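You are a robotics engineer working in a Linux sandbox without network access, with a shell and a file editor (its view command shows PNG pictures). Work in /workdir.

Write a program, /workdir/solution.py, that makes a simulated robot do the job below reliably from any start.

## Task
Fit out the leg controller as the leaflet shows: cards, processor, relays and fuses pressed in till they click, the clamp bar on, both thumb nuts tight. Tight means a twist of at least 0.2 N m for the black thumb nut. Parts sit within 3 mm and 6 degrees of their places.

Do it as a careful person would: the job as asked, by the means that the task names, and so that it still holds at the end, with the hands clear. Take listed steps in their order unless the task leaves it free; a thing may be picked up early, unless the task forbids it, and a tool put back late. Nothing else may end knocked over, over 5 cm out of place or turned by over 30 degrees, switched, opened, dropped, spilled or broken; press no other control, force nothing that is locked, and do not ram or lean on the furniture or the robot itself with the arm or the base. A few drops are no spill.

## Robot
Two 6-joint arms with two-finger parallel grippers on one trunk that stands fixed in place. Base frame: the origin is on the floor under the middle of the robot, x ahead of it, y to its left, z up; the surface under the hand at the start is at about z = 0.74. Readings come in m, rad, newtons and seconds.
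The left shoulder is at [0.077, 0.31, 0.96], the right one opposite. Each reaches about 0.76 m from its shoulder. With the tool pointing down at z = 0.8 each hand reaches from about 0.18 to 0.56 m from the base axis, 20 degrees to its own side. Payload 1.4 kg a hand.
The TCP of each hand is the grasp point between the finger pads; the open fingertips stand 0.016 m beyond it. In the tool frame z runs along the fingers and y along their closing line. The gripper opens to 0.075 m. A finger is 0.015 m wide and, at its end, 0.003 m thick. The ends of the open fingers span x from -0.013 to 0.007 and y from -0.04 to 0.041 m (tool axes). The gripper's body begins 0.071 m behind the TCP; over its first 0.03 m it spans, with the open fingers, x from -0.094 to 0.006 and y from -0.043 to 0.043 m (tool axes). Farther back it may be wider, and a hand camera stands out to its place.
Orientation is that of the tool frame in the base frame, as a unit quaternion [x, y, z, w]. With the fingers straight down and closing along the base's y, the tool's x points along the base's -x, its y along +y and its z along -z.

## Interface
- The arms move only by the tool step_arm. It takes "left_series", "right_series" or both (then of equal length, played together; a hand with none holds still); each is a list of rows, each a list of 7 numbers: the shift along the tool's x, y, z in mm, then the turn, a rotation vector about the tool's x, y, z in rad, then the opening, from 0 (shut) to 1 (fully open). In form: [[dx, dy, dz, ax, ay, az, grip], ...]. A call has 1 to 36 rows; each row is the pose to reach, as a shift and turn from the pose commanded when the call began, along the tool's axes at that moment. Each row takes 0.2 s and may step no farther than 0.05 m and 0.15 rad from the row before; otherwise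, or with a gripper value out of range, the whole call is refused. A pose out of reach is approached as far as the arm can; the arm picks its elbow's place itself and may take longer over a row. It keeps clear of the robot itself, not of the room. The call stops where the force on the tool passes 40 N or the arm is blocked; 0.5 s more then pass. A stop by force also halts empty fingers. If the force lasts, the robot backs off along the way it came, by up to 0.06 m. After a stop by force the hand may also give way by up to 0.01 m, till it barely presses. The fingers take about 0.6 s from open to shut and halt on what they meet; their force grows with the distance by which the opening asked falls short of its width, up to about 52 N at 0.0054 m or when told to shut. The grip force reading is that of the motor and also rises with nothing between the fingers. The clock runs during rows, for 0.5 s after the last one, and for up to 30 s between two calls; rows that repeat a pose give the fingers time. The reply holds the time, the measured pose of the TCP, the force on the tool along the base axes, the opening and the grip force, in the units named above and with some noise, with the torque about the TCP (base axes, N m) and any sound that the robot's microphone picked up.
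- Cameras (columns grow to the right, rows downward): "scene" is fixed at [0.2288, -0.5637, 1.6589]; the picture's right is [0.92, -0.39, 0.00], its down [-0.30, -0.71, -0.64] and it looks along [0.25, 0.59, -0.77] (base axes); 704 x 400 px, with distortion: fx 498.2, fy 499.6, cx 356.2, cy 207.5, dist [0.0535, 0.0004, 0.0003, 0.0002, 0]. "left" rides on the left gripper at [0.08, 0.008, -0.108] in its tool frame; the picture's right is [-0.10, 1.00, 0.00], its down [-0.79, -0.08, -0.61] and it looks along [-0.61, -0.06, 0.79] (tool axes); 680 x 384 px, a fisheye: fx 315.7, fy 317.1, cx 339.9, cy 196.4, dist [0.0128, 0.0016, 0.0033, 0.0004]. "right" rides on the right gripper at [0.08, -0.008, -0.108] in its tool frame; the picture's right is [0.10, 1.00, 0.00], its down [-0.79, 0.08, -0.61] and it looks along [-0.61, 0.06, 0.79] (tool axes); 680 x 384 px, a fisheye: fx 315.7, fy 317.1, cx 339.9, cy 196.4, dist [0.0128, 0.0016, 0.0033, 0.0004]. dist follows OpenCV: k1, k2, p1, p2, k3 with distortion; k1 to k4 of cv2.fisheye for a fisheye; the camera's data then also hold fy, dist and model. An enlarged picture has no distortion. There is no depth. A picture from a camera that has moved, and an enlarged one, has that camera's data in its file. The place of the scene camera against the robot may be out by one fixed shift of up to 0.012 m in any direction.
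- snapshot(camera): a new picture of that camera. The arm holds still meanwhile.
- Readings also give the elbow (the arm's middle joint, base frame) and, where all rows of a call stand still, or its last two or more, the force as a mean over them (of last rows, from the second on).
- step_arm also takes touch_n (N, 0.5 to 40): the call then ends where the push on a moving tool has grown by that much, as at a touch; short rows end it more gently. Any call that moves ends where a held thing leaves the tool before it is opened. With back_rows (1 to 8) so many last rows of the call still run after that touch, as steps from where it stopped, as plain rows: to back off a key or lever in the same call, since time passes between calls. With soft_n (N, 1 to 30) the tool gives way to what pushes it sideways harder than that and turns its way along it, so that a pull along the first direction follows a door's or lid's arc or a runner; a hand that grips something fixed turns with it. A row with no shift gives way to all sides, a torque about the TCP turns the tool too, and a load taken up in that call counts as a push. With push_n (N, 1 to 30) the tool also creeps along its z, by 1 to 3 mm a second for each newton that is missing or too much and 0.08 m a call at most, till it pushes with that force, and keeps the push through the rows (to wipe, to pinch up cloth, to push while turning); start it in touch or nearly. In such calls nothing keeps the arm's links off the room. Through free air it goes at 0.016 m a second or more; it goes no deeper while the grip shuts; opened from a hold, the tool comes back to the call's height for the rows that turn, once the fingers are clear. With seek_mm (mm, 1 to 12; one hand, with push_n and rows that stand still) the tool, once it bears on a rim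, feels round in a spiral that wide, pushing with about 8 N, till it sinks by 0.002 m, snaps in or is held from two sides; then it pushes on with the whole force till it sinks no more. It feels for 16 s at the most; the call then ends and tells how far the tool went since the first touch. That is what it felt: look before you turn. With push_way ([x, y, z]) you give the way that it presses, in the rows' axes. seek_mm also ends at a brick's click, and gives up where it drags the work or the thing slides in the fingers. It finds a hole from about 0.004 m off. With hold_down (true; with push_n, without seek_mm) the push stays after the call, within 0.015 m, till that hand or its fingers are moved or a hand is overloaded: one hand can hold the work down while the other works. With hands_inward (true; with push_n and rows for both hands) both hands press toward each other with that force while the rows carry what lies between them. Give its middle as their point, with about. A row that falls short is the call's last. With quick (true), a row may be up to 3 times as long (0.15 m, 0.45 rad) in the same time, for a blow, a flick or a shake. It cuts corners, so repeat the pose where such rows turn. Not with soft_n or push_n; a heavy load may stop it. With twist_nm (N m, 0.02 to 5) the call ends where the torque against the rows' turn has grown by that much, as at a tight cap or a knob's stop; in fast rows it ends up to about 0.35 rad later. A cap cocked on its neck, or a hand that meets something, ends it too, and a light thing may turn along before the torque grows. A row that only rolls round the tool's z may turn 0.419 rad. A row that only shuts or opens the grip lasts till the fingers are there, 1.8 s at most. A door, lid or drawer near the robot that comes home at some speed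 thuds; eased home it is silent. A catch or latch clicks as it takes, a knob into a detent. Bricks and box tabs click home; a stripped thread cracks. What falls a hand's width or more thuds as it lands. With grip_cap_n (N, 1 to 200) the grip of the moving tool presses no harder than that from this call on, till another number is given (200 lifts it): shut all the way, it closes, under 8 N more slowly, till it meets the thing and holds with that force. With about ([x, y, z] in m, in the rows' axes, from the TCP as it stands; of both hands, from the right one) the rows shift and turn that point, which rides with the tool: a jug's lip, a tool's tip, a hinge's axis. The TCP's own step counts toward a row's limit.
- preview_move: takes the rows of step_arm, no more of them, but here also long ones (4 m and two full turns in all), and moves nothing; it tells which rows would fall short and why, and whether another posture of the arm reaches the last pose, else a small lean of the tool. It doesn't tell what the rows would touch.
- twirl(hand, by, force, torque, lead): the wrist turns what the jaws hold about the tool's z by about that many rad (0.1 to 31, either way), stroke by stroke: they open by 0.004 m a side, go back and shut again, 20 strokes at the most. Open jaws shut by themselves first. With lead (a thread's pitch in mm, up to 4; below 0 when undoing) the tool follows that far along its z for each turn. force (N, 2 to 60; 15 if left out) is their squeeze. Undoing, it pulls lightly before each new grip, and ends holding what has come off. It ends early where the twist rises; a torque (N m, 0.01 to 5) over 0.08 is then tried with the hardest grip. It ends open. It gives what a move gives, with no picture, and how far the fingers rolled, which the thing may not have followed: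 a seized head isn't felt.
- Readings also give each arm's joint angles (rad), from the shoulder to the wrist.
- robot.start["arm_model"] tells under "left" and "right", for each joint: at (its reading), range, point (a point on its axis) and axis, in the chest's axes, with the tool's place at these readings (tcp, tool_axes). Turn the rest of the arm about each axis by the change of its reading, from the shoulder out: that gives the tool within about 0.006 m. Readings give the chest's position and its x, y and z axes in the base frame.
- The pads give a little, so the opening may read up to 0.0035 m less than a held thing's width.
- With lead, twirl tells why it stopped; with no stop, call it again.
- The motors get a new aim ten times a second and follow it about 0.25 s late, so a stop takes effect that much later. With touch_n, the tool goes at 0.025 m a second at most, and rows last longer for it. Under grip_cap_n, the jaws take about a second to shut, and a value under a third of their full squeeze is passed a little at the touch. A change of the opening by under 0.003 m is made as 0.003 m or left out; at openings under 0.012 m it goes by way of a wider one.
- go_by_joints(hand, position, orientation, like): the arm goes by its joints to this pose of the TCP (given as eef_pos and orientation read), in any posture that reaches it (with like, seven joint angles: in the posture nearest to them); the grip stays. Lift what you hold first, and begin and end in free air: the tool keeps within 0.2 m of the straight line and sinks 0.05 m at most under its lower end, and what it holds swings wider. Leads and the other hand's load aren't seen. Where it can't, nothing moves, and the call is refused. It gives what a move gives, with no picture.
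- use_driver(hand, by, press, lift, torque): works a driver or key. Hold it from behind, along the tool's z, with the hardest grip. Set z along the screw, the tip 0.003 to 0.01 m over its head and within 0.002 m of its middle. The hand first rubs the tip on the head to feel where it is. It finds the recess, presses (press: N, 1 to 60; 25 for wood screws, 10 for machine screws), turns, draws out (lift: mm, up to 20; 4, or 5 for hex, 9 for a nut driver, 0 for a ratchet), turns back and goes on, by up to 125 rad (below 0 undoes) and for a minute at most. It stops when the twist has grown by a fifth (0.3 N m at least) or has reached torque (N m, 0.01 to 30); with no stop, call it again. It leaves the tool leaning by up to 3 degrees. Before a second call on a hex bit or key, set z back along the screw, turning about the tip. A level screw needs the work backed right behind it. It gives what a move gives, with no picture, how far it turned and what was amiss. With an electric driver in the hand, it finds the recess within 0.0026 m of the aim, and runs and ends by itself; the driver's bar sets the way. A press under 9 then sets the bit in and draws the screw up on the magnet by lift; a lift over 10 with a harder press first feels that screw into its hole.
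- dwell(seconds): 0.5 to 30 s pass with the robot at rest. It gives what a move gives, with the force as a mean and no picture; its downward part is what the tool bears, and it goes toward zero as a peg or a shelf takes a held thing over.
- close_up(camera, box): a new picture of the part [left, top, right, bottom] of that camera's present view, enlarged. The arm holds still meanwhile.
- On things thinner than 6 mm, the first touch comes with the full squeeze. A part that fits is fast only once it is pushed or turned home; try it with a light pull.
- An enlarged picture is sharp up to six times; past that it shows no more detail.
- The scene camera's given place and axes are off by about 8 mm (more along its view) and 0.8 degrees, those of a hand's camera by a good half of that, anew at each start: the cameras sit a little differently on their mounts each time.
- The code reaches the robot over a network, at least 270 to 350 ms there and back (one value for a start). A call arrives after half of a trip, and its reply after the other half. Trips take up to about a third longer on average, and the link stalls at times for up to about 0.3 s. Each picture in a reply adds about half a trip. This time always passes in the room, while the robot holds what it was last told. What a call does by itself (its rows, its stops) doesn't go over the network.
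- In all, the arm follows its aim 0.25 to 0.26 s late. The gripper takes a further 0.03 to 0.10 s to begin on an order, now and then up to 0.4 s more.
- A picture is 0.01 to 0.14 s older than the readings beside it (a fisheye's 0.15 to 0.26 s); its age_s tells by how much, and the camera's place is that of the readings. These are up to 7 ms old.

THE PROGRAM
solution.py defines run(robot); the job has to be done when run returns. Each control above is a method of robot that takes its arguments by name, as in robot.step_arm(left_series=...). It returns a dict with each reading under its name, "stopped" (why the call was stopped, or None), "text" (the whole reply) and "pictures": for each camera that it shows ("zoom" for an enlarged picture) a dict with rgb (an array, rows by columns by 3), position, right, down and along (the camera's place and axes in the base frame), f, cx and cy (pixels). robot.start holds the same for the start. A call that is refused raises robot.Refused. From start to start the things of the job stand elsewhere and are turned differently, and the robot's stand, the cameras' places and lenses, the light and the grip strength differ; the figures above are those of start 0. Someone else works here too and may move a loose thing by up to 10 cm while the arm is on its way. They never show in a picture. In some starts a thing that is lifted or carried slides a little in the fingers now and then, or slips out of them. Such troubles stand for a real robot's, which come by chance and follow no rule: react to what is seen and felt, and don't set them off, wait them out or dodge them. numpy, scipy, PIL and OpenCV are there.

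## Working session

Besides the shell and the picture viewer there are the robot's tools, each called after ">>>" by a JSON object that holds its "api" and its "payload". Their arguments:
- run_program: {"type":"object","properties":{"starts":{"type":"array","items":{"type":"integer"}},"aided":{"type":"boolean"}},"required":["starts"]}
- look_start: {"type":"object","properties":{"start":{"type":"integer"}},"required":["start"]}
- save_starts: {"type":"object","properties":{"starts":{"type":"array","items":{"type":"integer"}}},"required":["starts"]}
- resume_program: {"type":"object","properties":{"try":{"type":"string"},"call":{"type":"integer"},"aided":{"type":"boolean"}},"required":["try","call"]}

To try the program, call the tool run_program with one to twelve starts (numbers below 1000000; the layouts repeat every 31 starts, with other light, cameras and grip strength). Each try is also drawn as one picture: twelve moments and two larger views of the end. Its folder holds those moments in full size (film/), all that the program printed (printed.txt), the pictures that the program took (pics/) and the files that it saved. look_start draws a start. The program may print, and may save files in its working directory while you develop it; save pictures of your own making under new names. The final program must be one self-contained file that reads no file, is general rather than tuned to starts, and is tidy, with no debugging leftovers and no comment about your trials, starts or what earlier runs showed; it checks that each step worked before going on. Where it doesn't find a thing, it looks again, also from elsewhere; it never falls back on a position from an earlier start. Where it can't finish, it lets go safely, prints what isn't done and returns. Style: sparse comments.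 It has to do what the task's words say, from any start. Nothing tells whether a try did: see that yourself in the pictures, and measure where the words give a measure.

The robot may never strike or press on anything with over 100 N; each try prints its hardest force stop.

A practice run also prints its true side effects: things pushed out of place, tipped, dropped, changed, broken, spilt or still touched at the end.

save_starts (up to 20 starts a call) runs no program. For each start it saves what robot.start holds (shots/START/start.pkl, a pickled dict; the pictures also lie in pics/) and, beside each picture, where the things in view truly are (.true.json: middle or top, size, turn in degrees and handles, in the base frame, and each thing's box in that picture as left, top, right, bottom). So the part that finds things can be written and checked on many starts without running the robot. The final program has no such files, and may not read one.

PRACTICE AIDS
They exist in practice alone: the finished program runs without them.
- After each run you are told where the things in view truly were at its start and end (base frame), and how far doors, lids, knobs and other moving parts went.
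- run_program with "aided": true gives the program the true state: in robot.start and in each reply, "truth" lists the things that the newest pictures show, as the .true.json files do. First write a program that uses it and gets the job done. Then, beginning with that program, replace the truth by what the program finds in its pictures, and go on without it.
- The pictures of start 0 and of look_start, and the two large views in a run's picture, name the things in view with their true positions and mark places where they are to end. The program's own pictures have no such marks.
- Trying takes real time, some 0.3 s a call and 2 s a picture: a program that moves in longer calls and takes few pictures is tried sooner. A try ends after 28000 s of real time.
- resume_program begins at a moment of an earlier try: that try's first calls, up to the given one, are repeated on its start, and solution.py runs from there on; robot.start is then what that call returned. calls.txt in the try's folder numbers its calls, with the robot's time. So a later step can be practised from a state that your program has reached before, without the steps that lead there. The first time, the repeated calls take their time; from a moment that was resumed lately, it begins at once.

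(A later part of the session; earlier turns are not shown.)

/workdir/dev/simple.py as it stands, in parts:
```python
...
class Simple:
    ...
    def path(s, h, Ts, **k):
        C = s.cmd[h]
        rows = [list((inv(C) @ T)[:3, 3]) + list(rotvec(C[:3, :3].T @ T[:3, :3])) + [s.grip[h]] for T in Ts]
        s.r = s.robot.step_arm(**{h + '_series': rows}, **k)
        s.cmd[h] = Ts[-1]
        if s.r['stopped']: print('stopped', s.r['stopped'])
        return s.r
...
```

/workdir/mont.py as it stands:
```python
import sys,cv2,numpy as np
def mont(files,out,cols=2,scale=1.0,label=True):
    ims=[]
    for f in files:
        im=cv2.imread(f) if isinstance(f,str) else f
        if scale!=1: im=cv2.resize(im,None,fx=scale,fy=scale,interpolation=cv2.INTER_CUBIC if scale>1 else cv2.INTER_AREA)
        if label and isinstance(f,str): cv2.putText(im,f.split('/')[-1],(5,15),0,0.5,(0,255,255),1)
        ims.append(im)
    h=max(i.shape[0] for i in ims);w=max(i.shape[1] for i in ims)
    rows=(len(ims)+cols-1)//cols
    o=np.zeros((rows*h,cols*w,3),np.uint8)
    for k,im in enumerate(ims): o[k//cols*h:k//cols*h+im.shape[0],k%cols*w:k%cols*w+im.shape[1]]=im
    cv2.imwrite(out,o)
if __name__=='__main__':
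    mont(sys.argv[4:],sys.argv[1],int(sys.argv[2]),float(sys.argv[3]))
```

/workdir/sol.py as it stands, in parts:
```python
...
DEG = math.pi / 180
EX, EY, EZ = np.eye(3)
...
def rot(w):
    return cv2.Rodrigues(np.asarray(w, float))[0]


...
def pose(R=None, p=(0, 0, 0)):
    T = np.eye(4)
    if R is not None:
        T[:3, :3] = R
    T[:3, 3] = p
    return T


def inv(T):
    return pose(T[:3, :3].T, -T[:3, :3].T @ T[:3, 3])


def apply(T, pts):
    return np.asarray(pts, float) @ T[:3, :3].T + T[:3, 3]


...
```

```bash
cd /workdir; cat > dev/load.py <<'E'
import pickle,cv2,numpy as np,sys
sys.path.insert(0,'/workdir')
from mont import mont
np.set_printoptions(precision=2, suppress=True, linewidth=170)
def load(run,decode=True):
    out=[];f=open(f'/workdir/runs/{run}/log.pk','rb')
    while True:
        try: n,name,k,r=pickle.load(f)
        except Exception: break
        if decode:
          for p in r.get('pictures',{}).values():
            if 'png' in p: p['rgb']=cv2.imdecode(p['png'],1)[...,::-1].copy()
        out.append((n,name,k,r))
    return out
def rgb(p):
    if 'rgb' not in p: p['rgb']=cv2.imdecode(p['png'],1)[...,::-1].copy()
    return p['rgb']
def lab(im,t):
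    im=np.ascontiguousarray(im[...,::-1]).copy(); cv2.putText(im,str(t),(5,18),0,0.6,(0,255,255),2); return im
E
python3 -c "
from dev.load import *
for run in ['005_start0','005_start18']:
  L=load(run)
  Z=[(n,k['camera'],r['pictures']['zoom']) for n,name,k,r in L if name=='close_up']
  print([(n,c) for n,c,p in Z])
  ims=[lab(p['rgb'],n) for n,c,p in Z]
  for i in range(0,len(ims),6): mont(ims[i:i+6],f'tmp/{run}_{i//6}.png',3)
"
```

```text
[(4, 'left'), (6, 'left'), (8, 'left'), (10, 'left'), (12, 'left'), (14, 'right'), (16, 'right'), (18, 'right'), (20, 'right'), (22, 'right'), (25, 'left'), (28, 'left'), (31, 'left'), (34, 'left'), (37, 'left'), (40, 'left'), (43, 'left'), (47, 'right'), (50, 'right'), (53, 'right'), (56, 'right'), (59, 'right'), (62, 'right'), (65, 'right'), (68, 'left'), (70, 'left'), (72, 'left'), (74, 'left'), (76, 'left'), (78, 'left'), (80, 'left'), (82, 'left'), (84, 'left'), (86, 'left'), (88, 'left'), (90, 'left'), (92, 'left'), (94, 'left'), (96, 'left'), (98, 'right'), (100, 'right'), (102, 'right'), (104, 'right'), (106, 'right'), (108, 'right'), (110, 'right'), (112, 'right'), (114, 'right'), (116, 'right'), (118, 'right'), (120, 'right'), (122, 'right'), (124, 'left'), (126, 'left'), (128, 'left'), (130, 'left')]
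[(4, 'left'), (6, 'left'), (8, 'left'), (10, 'left'), (12, 'left'), (14, 'right'), (16, 'right'), (18, 'right'), (20, 'right'), (22, 'right'), (25, 'left'), (28, 'left'), (31, 'left'), (34, 'left'), (37, 'left'), (40, 'left'), (43, 'left'), (47, 'right'), (50, 'right'), (53, 'right'), (56, 'right'), (59, 'right'), (62, 'right'), (65, 'left'), (67, 'left'), (69, 'left'), (71, 'left'), (73, 'left'), (75, 'left'), (77, 'left'), (79, 'left'), (81, 'left'), (83, 'left'), (85, 'left'), (87, 'left'), (89, 'left'), (91, 'left'), (93, 'left'), (95, 'right'), (97, 'right'), (99, 'right'), (101, 'right'), (103, 'right'), (105, 'right'), (107, 'right'), (109, 'right'), (111, 'right'), (113, 'right'), (115, 'right'), (117, 'right'), (119, 'right'), (121, 'right'), (123, 'right'), (125, 'right'), (127, 'right'), (129, 'right'), (131, 'right'), (133, 'left'), (135, 'left'), (137, 'left')]
```

View /workdir/tmp/005_start0_2.png

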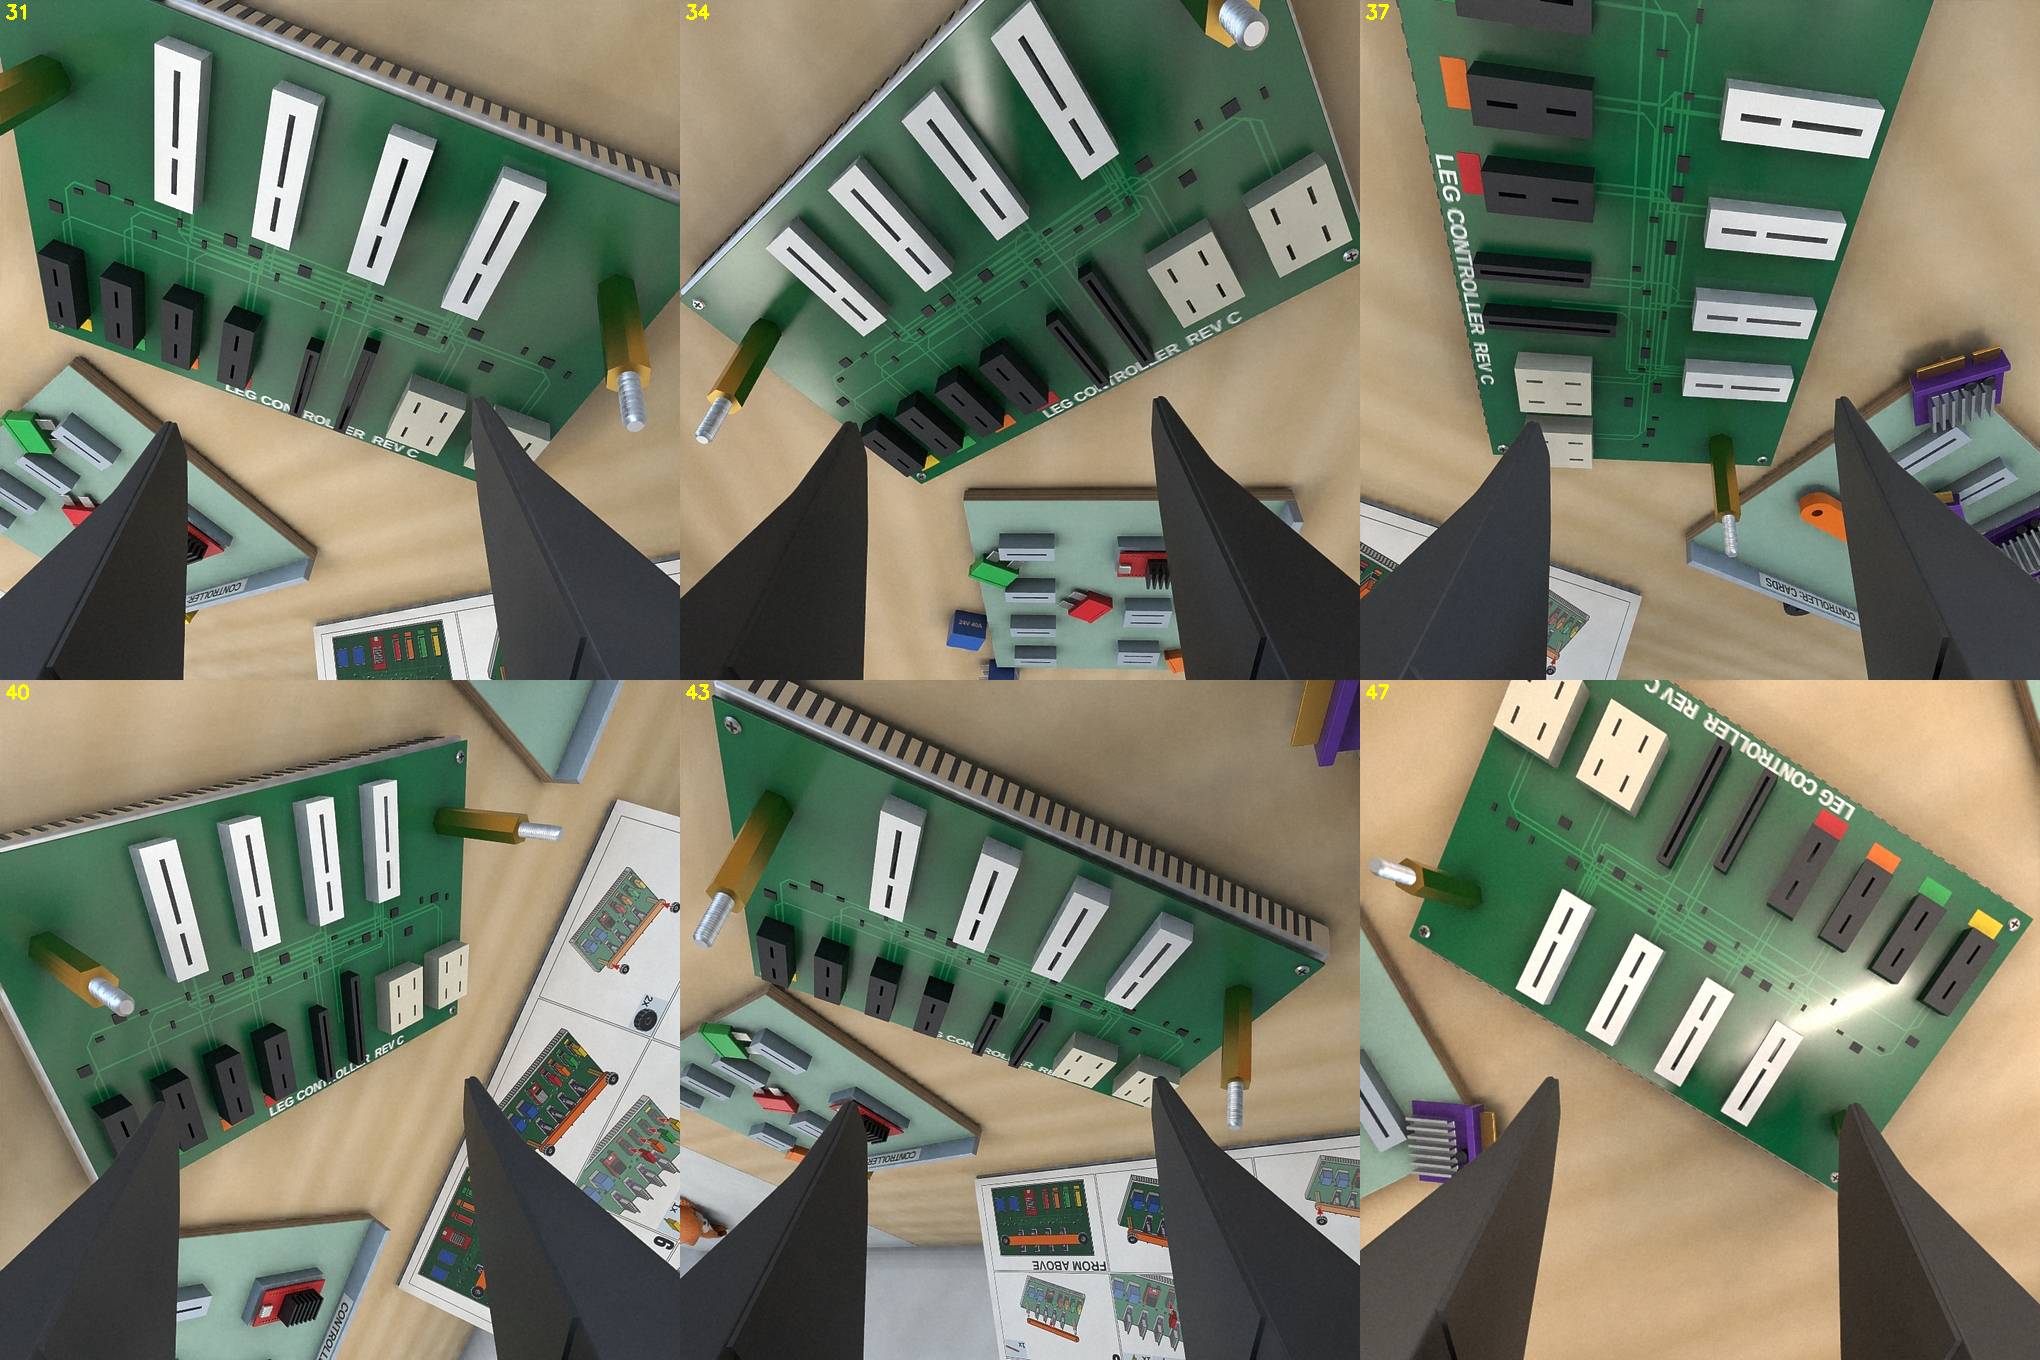

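View /workdir/tmp/005_start0_5.png

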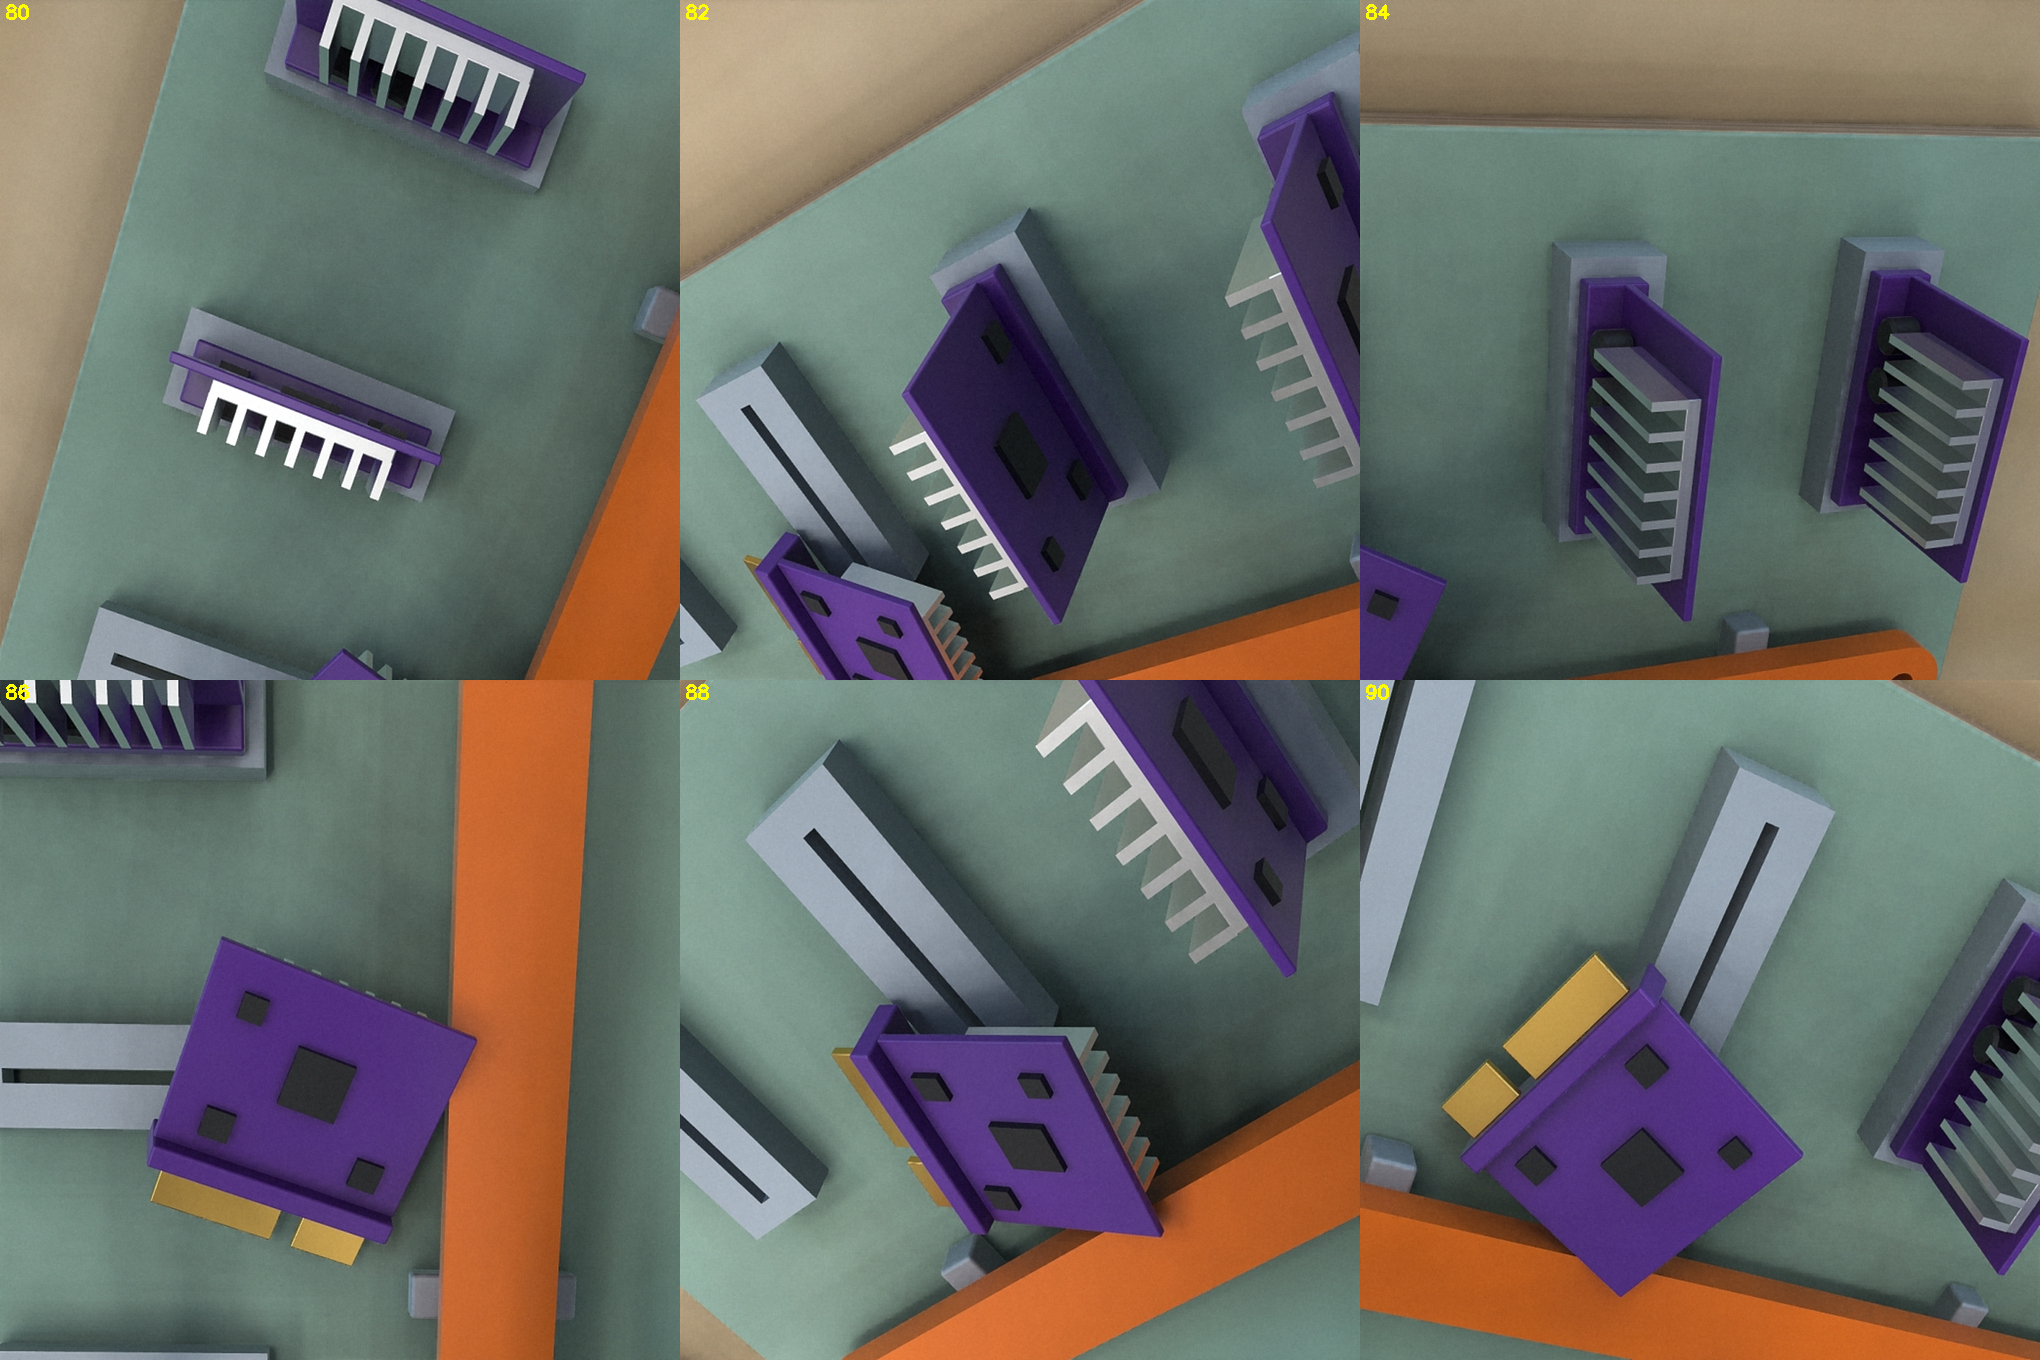

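View /workdir/tmp/005_start18_7.png

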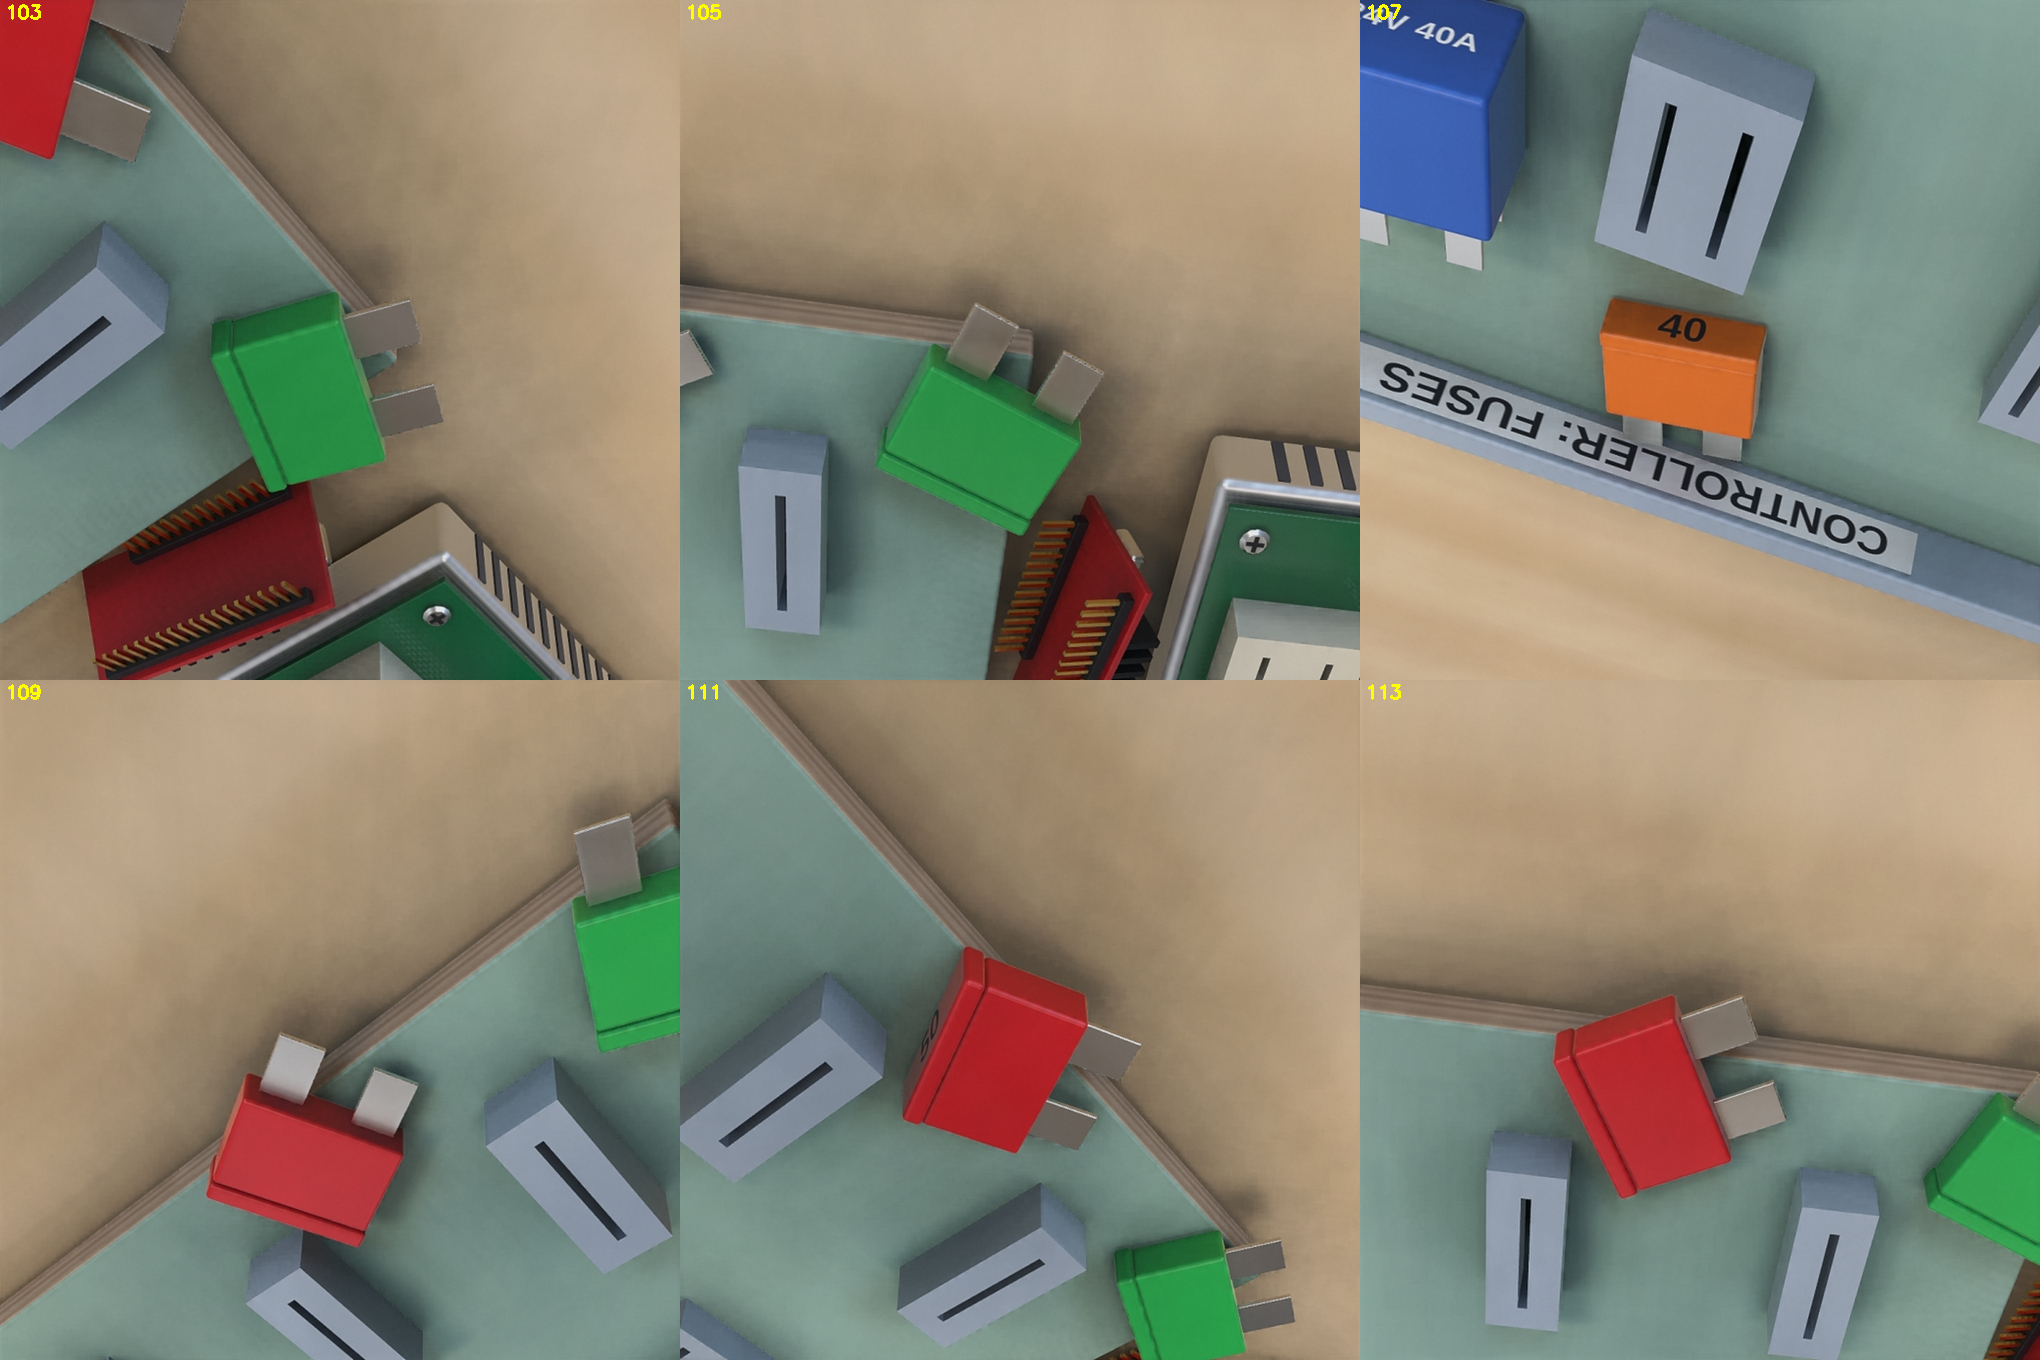

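View /workdir/tmp/005_start18_9.png

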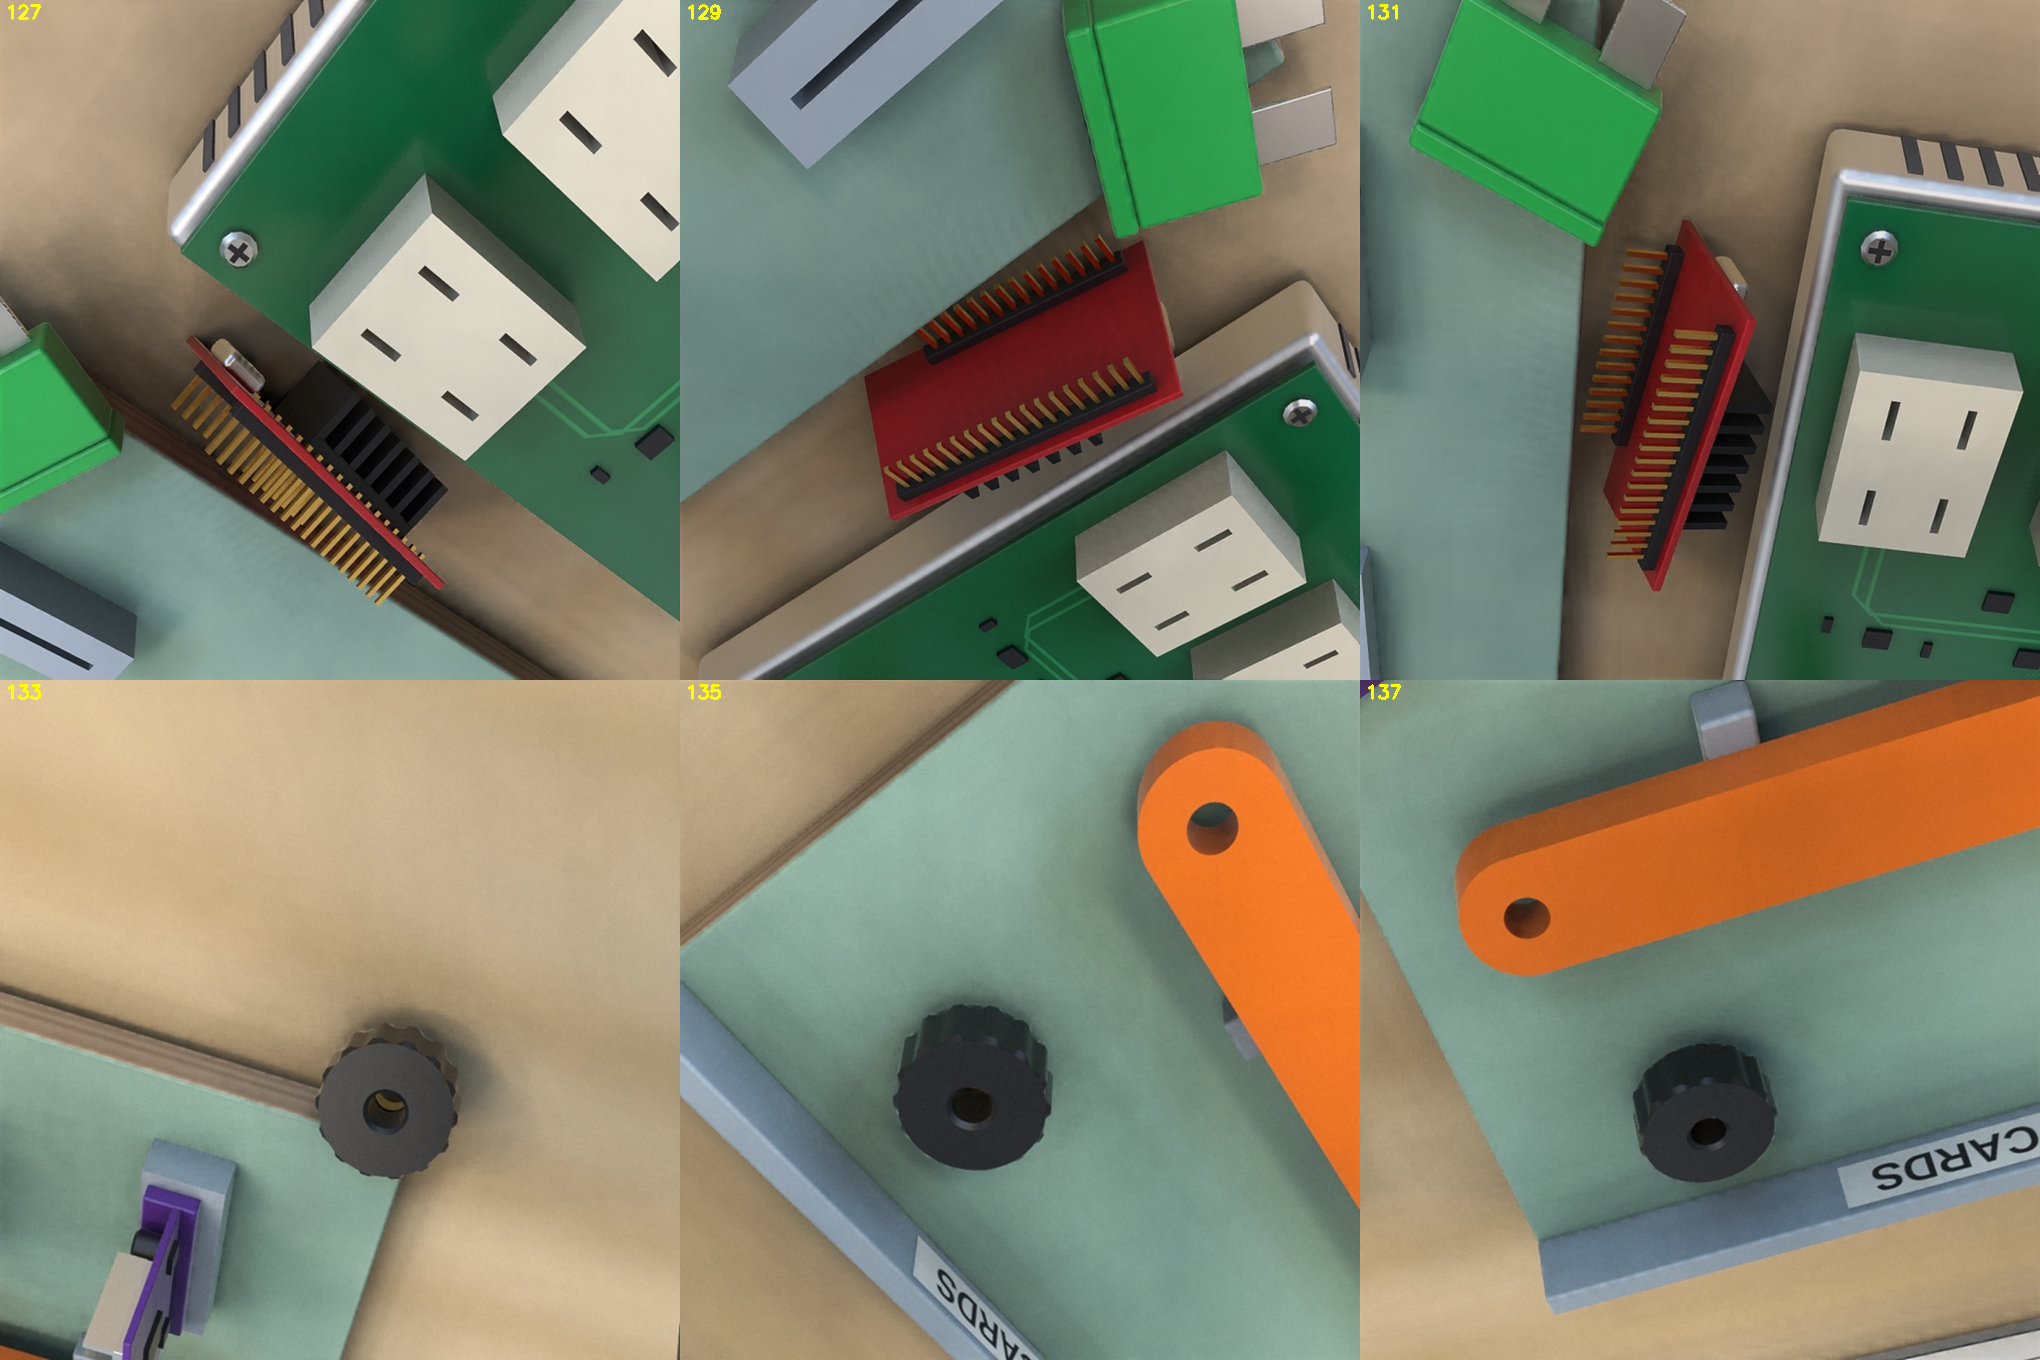

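```bash
cd /workdir; cat > dev/ba0.py <<'E'
from dev.load import *
from sol import *
from scipy.optimize import least_squares
L={n:r for n,name,k,r in load('005_start0',False) if name=='close_up'}
off={31:(0,0),34:(680,0),37:(1360,0),40:(0,680),43:(680,680),47:(1360,680)}
obs={
31:dict(s1a=(154,54),s1b=(199,63),s1c=(194,213),s1d=(154,202),s4a=(500,187),s4b=(546,199),s4c=(478,320),s4d=(441,307),pB=(634,423),s1ba=(211,50),f4a=(218,327),f4b=(252,336),r1a=(410,396),r1b=(462,408),r1d=(387,446)),
34:dict(s1a=(766,247),s1b=(793,228),s1c=(887,321),s1d=(867,336),s4a=(991,33),s4b=(1031,1),s4c=(1117,154),s4d=(1089,180),scA=(698,304),scB=(921,476),scC=(1352,257),pA=(704,437),pB=(1254,34),r1a=(1147,267),r1b=(1205,238),r1c=(1246,302),r1d=(1190,329),r2a=(1247,207),r2b=(1320,170),r2d=(1285,278),f4a=(980,367),f4b=(1005,352),f4c=(1046,399),f4d=(1023,414),h1=(1051,324),h1e=(1103,389),h2=(1086,279),h2e=(1148,361)),
40:dict(s1a=(131,857),s1b=(177,847),s1c=(209,973),s1d=(172,981),s4a=(360,787),s4b=(392,780),s4c=(398,895),s4d=(368,902),pA=(123,1005),pB=(558,833),scD=(461,757),scC=(453,1010),r1a=(380,977),r1b=(416,966),r1c=(423,1025),r1d=(386,1034),f4a=(257,1044),f4b=(288,1036),h1=(321,1017),h1e=(327,1078),h2=(353,981),h2e=(357,1065)),
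43:dict(s1a=(876,826),s1b=(916,839),s1c=(905,921),s1d=(869,910),s4a=(1152,939),s4b=(1186,952),s4c=(1134,1011),s4d=(1104,1000),scA=(732,725),scD=(1302,970),pA=(703,939),pB=(1234,1124),cA=(713,697),cD=(1327,963)),
47:dict(s4c=(1564,889),s4d=(1595,906),s4a=(1546,1005),s4b=(1516,990),s1c=(1776,1020),s1d=(1803,1036),s1a=(1746,1126),s1b=(1720,1112),scD=(1424,932),scB=(2015,924),scA=(1835,1178),pB=(1378,866),r1c=(1612,699),r1d=(1661,731),r1a=(1627,811),r1b=(1576,779),f4a=(1792,920),f4b=(1768,906),f4c=(1814,828),f4d=(1838,842),f1a=(1947,1015),f1b=(1925,1002),f1c=(1974,928),f1d=(1996,941),h1=(1720,869),h1e=(1768,774),h2=(1662,864),h2e=(1722,741),cD=(1409,937),cB=(2034,922)),
}
names=sorted({k for o in obs.values() for k in o}); cnt={k:sum(k in o for o in obs.values()) for k in names}
names=[k for k in names if cnt[k]>1]
CH=pose(rot(EZ*34*DEG),[470,54,740])
cams={}
for n in obs:
    p=L[n]['pictures']['zoom']; cams[n]=(inv(CH)@pose(np.column_stack([p['right'],p['down'],p['along']]),p['position']*1000),p['f'],p['cx'],p['cy'])
def cp(x,i,n): return cams[n][0]@pose(rot(x[6*i:6*i+3]),x[6*i+3:6*i+6])
def res(x):
    P=dict(zip(names,x[30:].reshape(-1,3)));r=[]
    for i,n in enumerate(obs):
        C=inv(cp(x,i,n));_,f,cx,cy=cams[n]
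        for k,uv in obs[n].items():
            if k in P:
                v=apply(C,P[k]); r+=list(v[:2]/v[2]*f+[cx,cy]-(np.array(uv)-off[n]))
        r+=list(x[6*i:6*i+3]*2)+list(x[6*i+3:6*i+6]/20)
    sc=np.array([P[k] for k in('scA','scB','scC','scD')])
    r+=list(sc.mean(0)[:2]*10)+list((sc[:,2]-sc[:,2].mean())*10)+[10*(sc[0,1]+sc[1,1]-sc[2,1]-sc[3,1]),10*(P['pA'][2]+P['pB'][2]-180),10*(P['cD'][0]-118)]
    return np.array(r)
x=np.r_[np.zeros(30),np.tile([0,0,30.],len(names))]
s=least_squares(res,x,loss='soft_l1');print(np.std(s.fun))
for k,p in zip(names,s.x[30:].reshape(-1,3)): print(k,p)
print(s.x[:30].reshape(-1,6)*[57.3,57.3,57.3,1,1,1])
E
python3 -m dev.ba0
```

```text
2.2738703613157534
cD [118.    71.95  21.97]
f4a [-30.04 -20.98  35.38]
f4b [-16.87 -21.67  35.25]
f4c [-18.47 -54.58  31.22]
f4d [-29.85 -53.79  35.29]
h1 [  6.61 -22.53  33.43]
h1e [  7.37 -61.59  32.1 ]
h2 [ 28.67 -12.95  33.44]
h2e [ 29.4  -63.41  29.17]
pA [-96.15  41.73  91.67]
pB [99.73 40.25 88.33]
r1a [ 50.12 -22.12  33.24]
r1b [ 72.35 -21.64  33.51]
r1c [ 73.07 -53.62  36.26]
r1d [ 51.29 -53.39  34.99]
s1a [-58.85  63.75  38.  ]
s1b [-45.1   64.21  37.86]
s1c [-45.76  17.69  32.12]
s1d [-59.76  17.24  32.7 ]
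s4a [46.12 64.25 35.38]
s4b [60.36 64.97 34.48]
s4c [60.51 17.81 32.13]
s4d [47.16 15.98 28.38]
scA [-111.65   66.55   24.86]
scB [-110.88  -66.55   24.86]
scC [111.16 -65.74  24.87]
scD [111.36  65.74  24.86]
[[ 5.6  -1.31  3.95 11.64  5.65  6.08]
 [ 3.74 -5.    1.91 22.65  0.23  1.53]
 [ 3.92 -4.71  7.04 29.67  1.85 10.33]
 [ 6.69 -3.42  3.73 21.06  9.6   9.26]
 [-0.07 -2.68  1.24  8.74 -2.28  2.11]]
```

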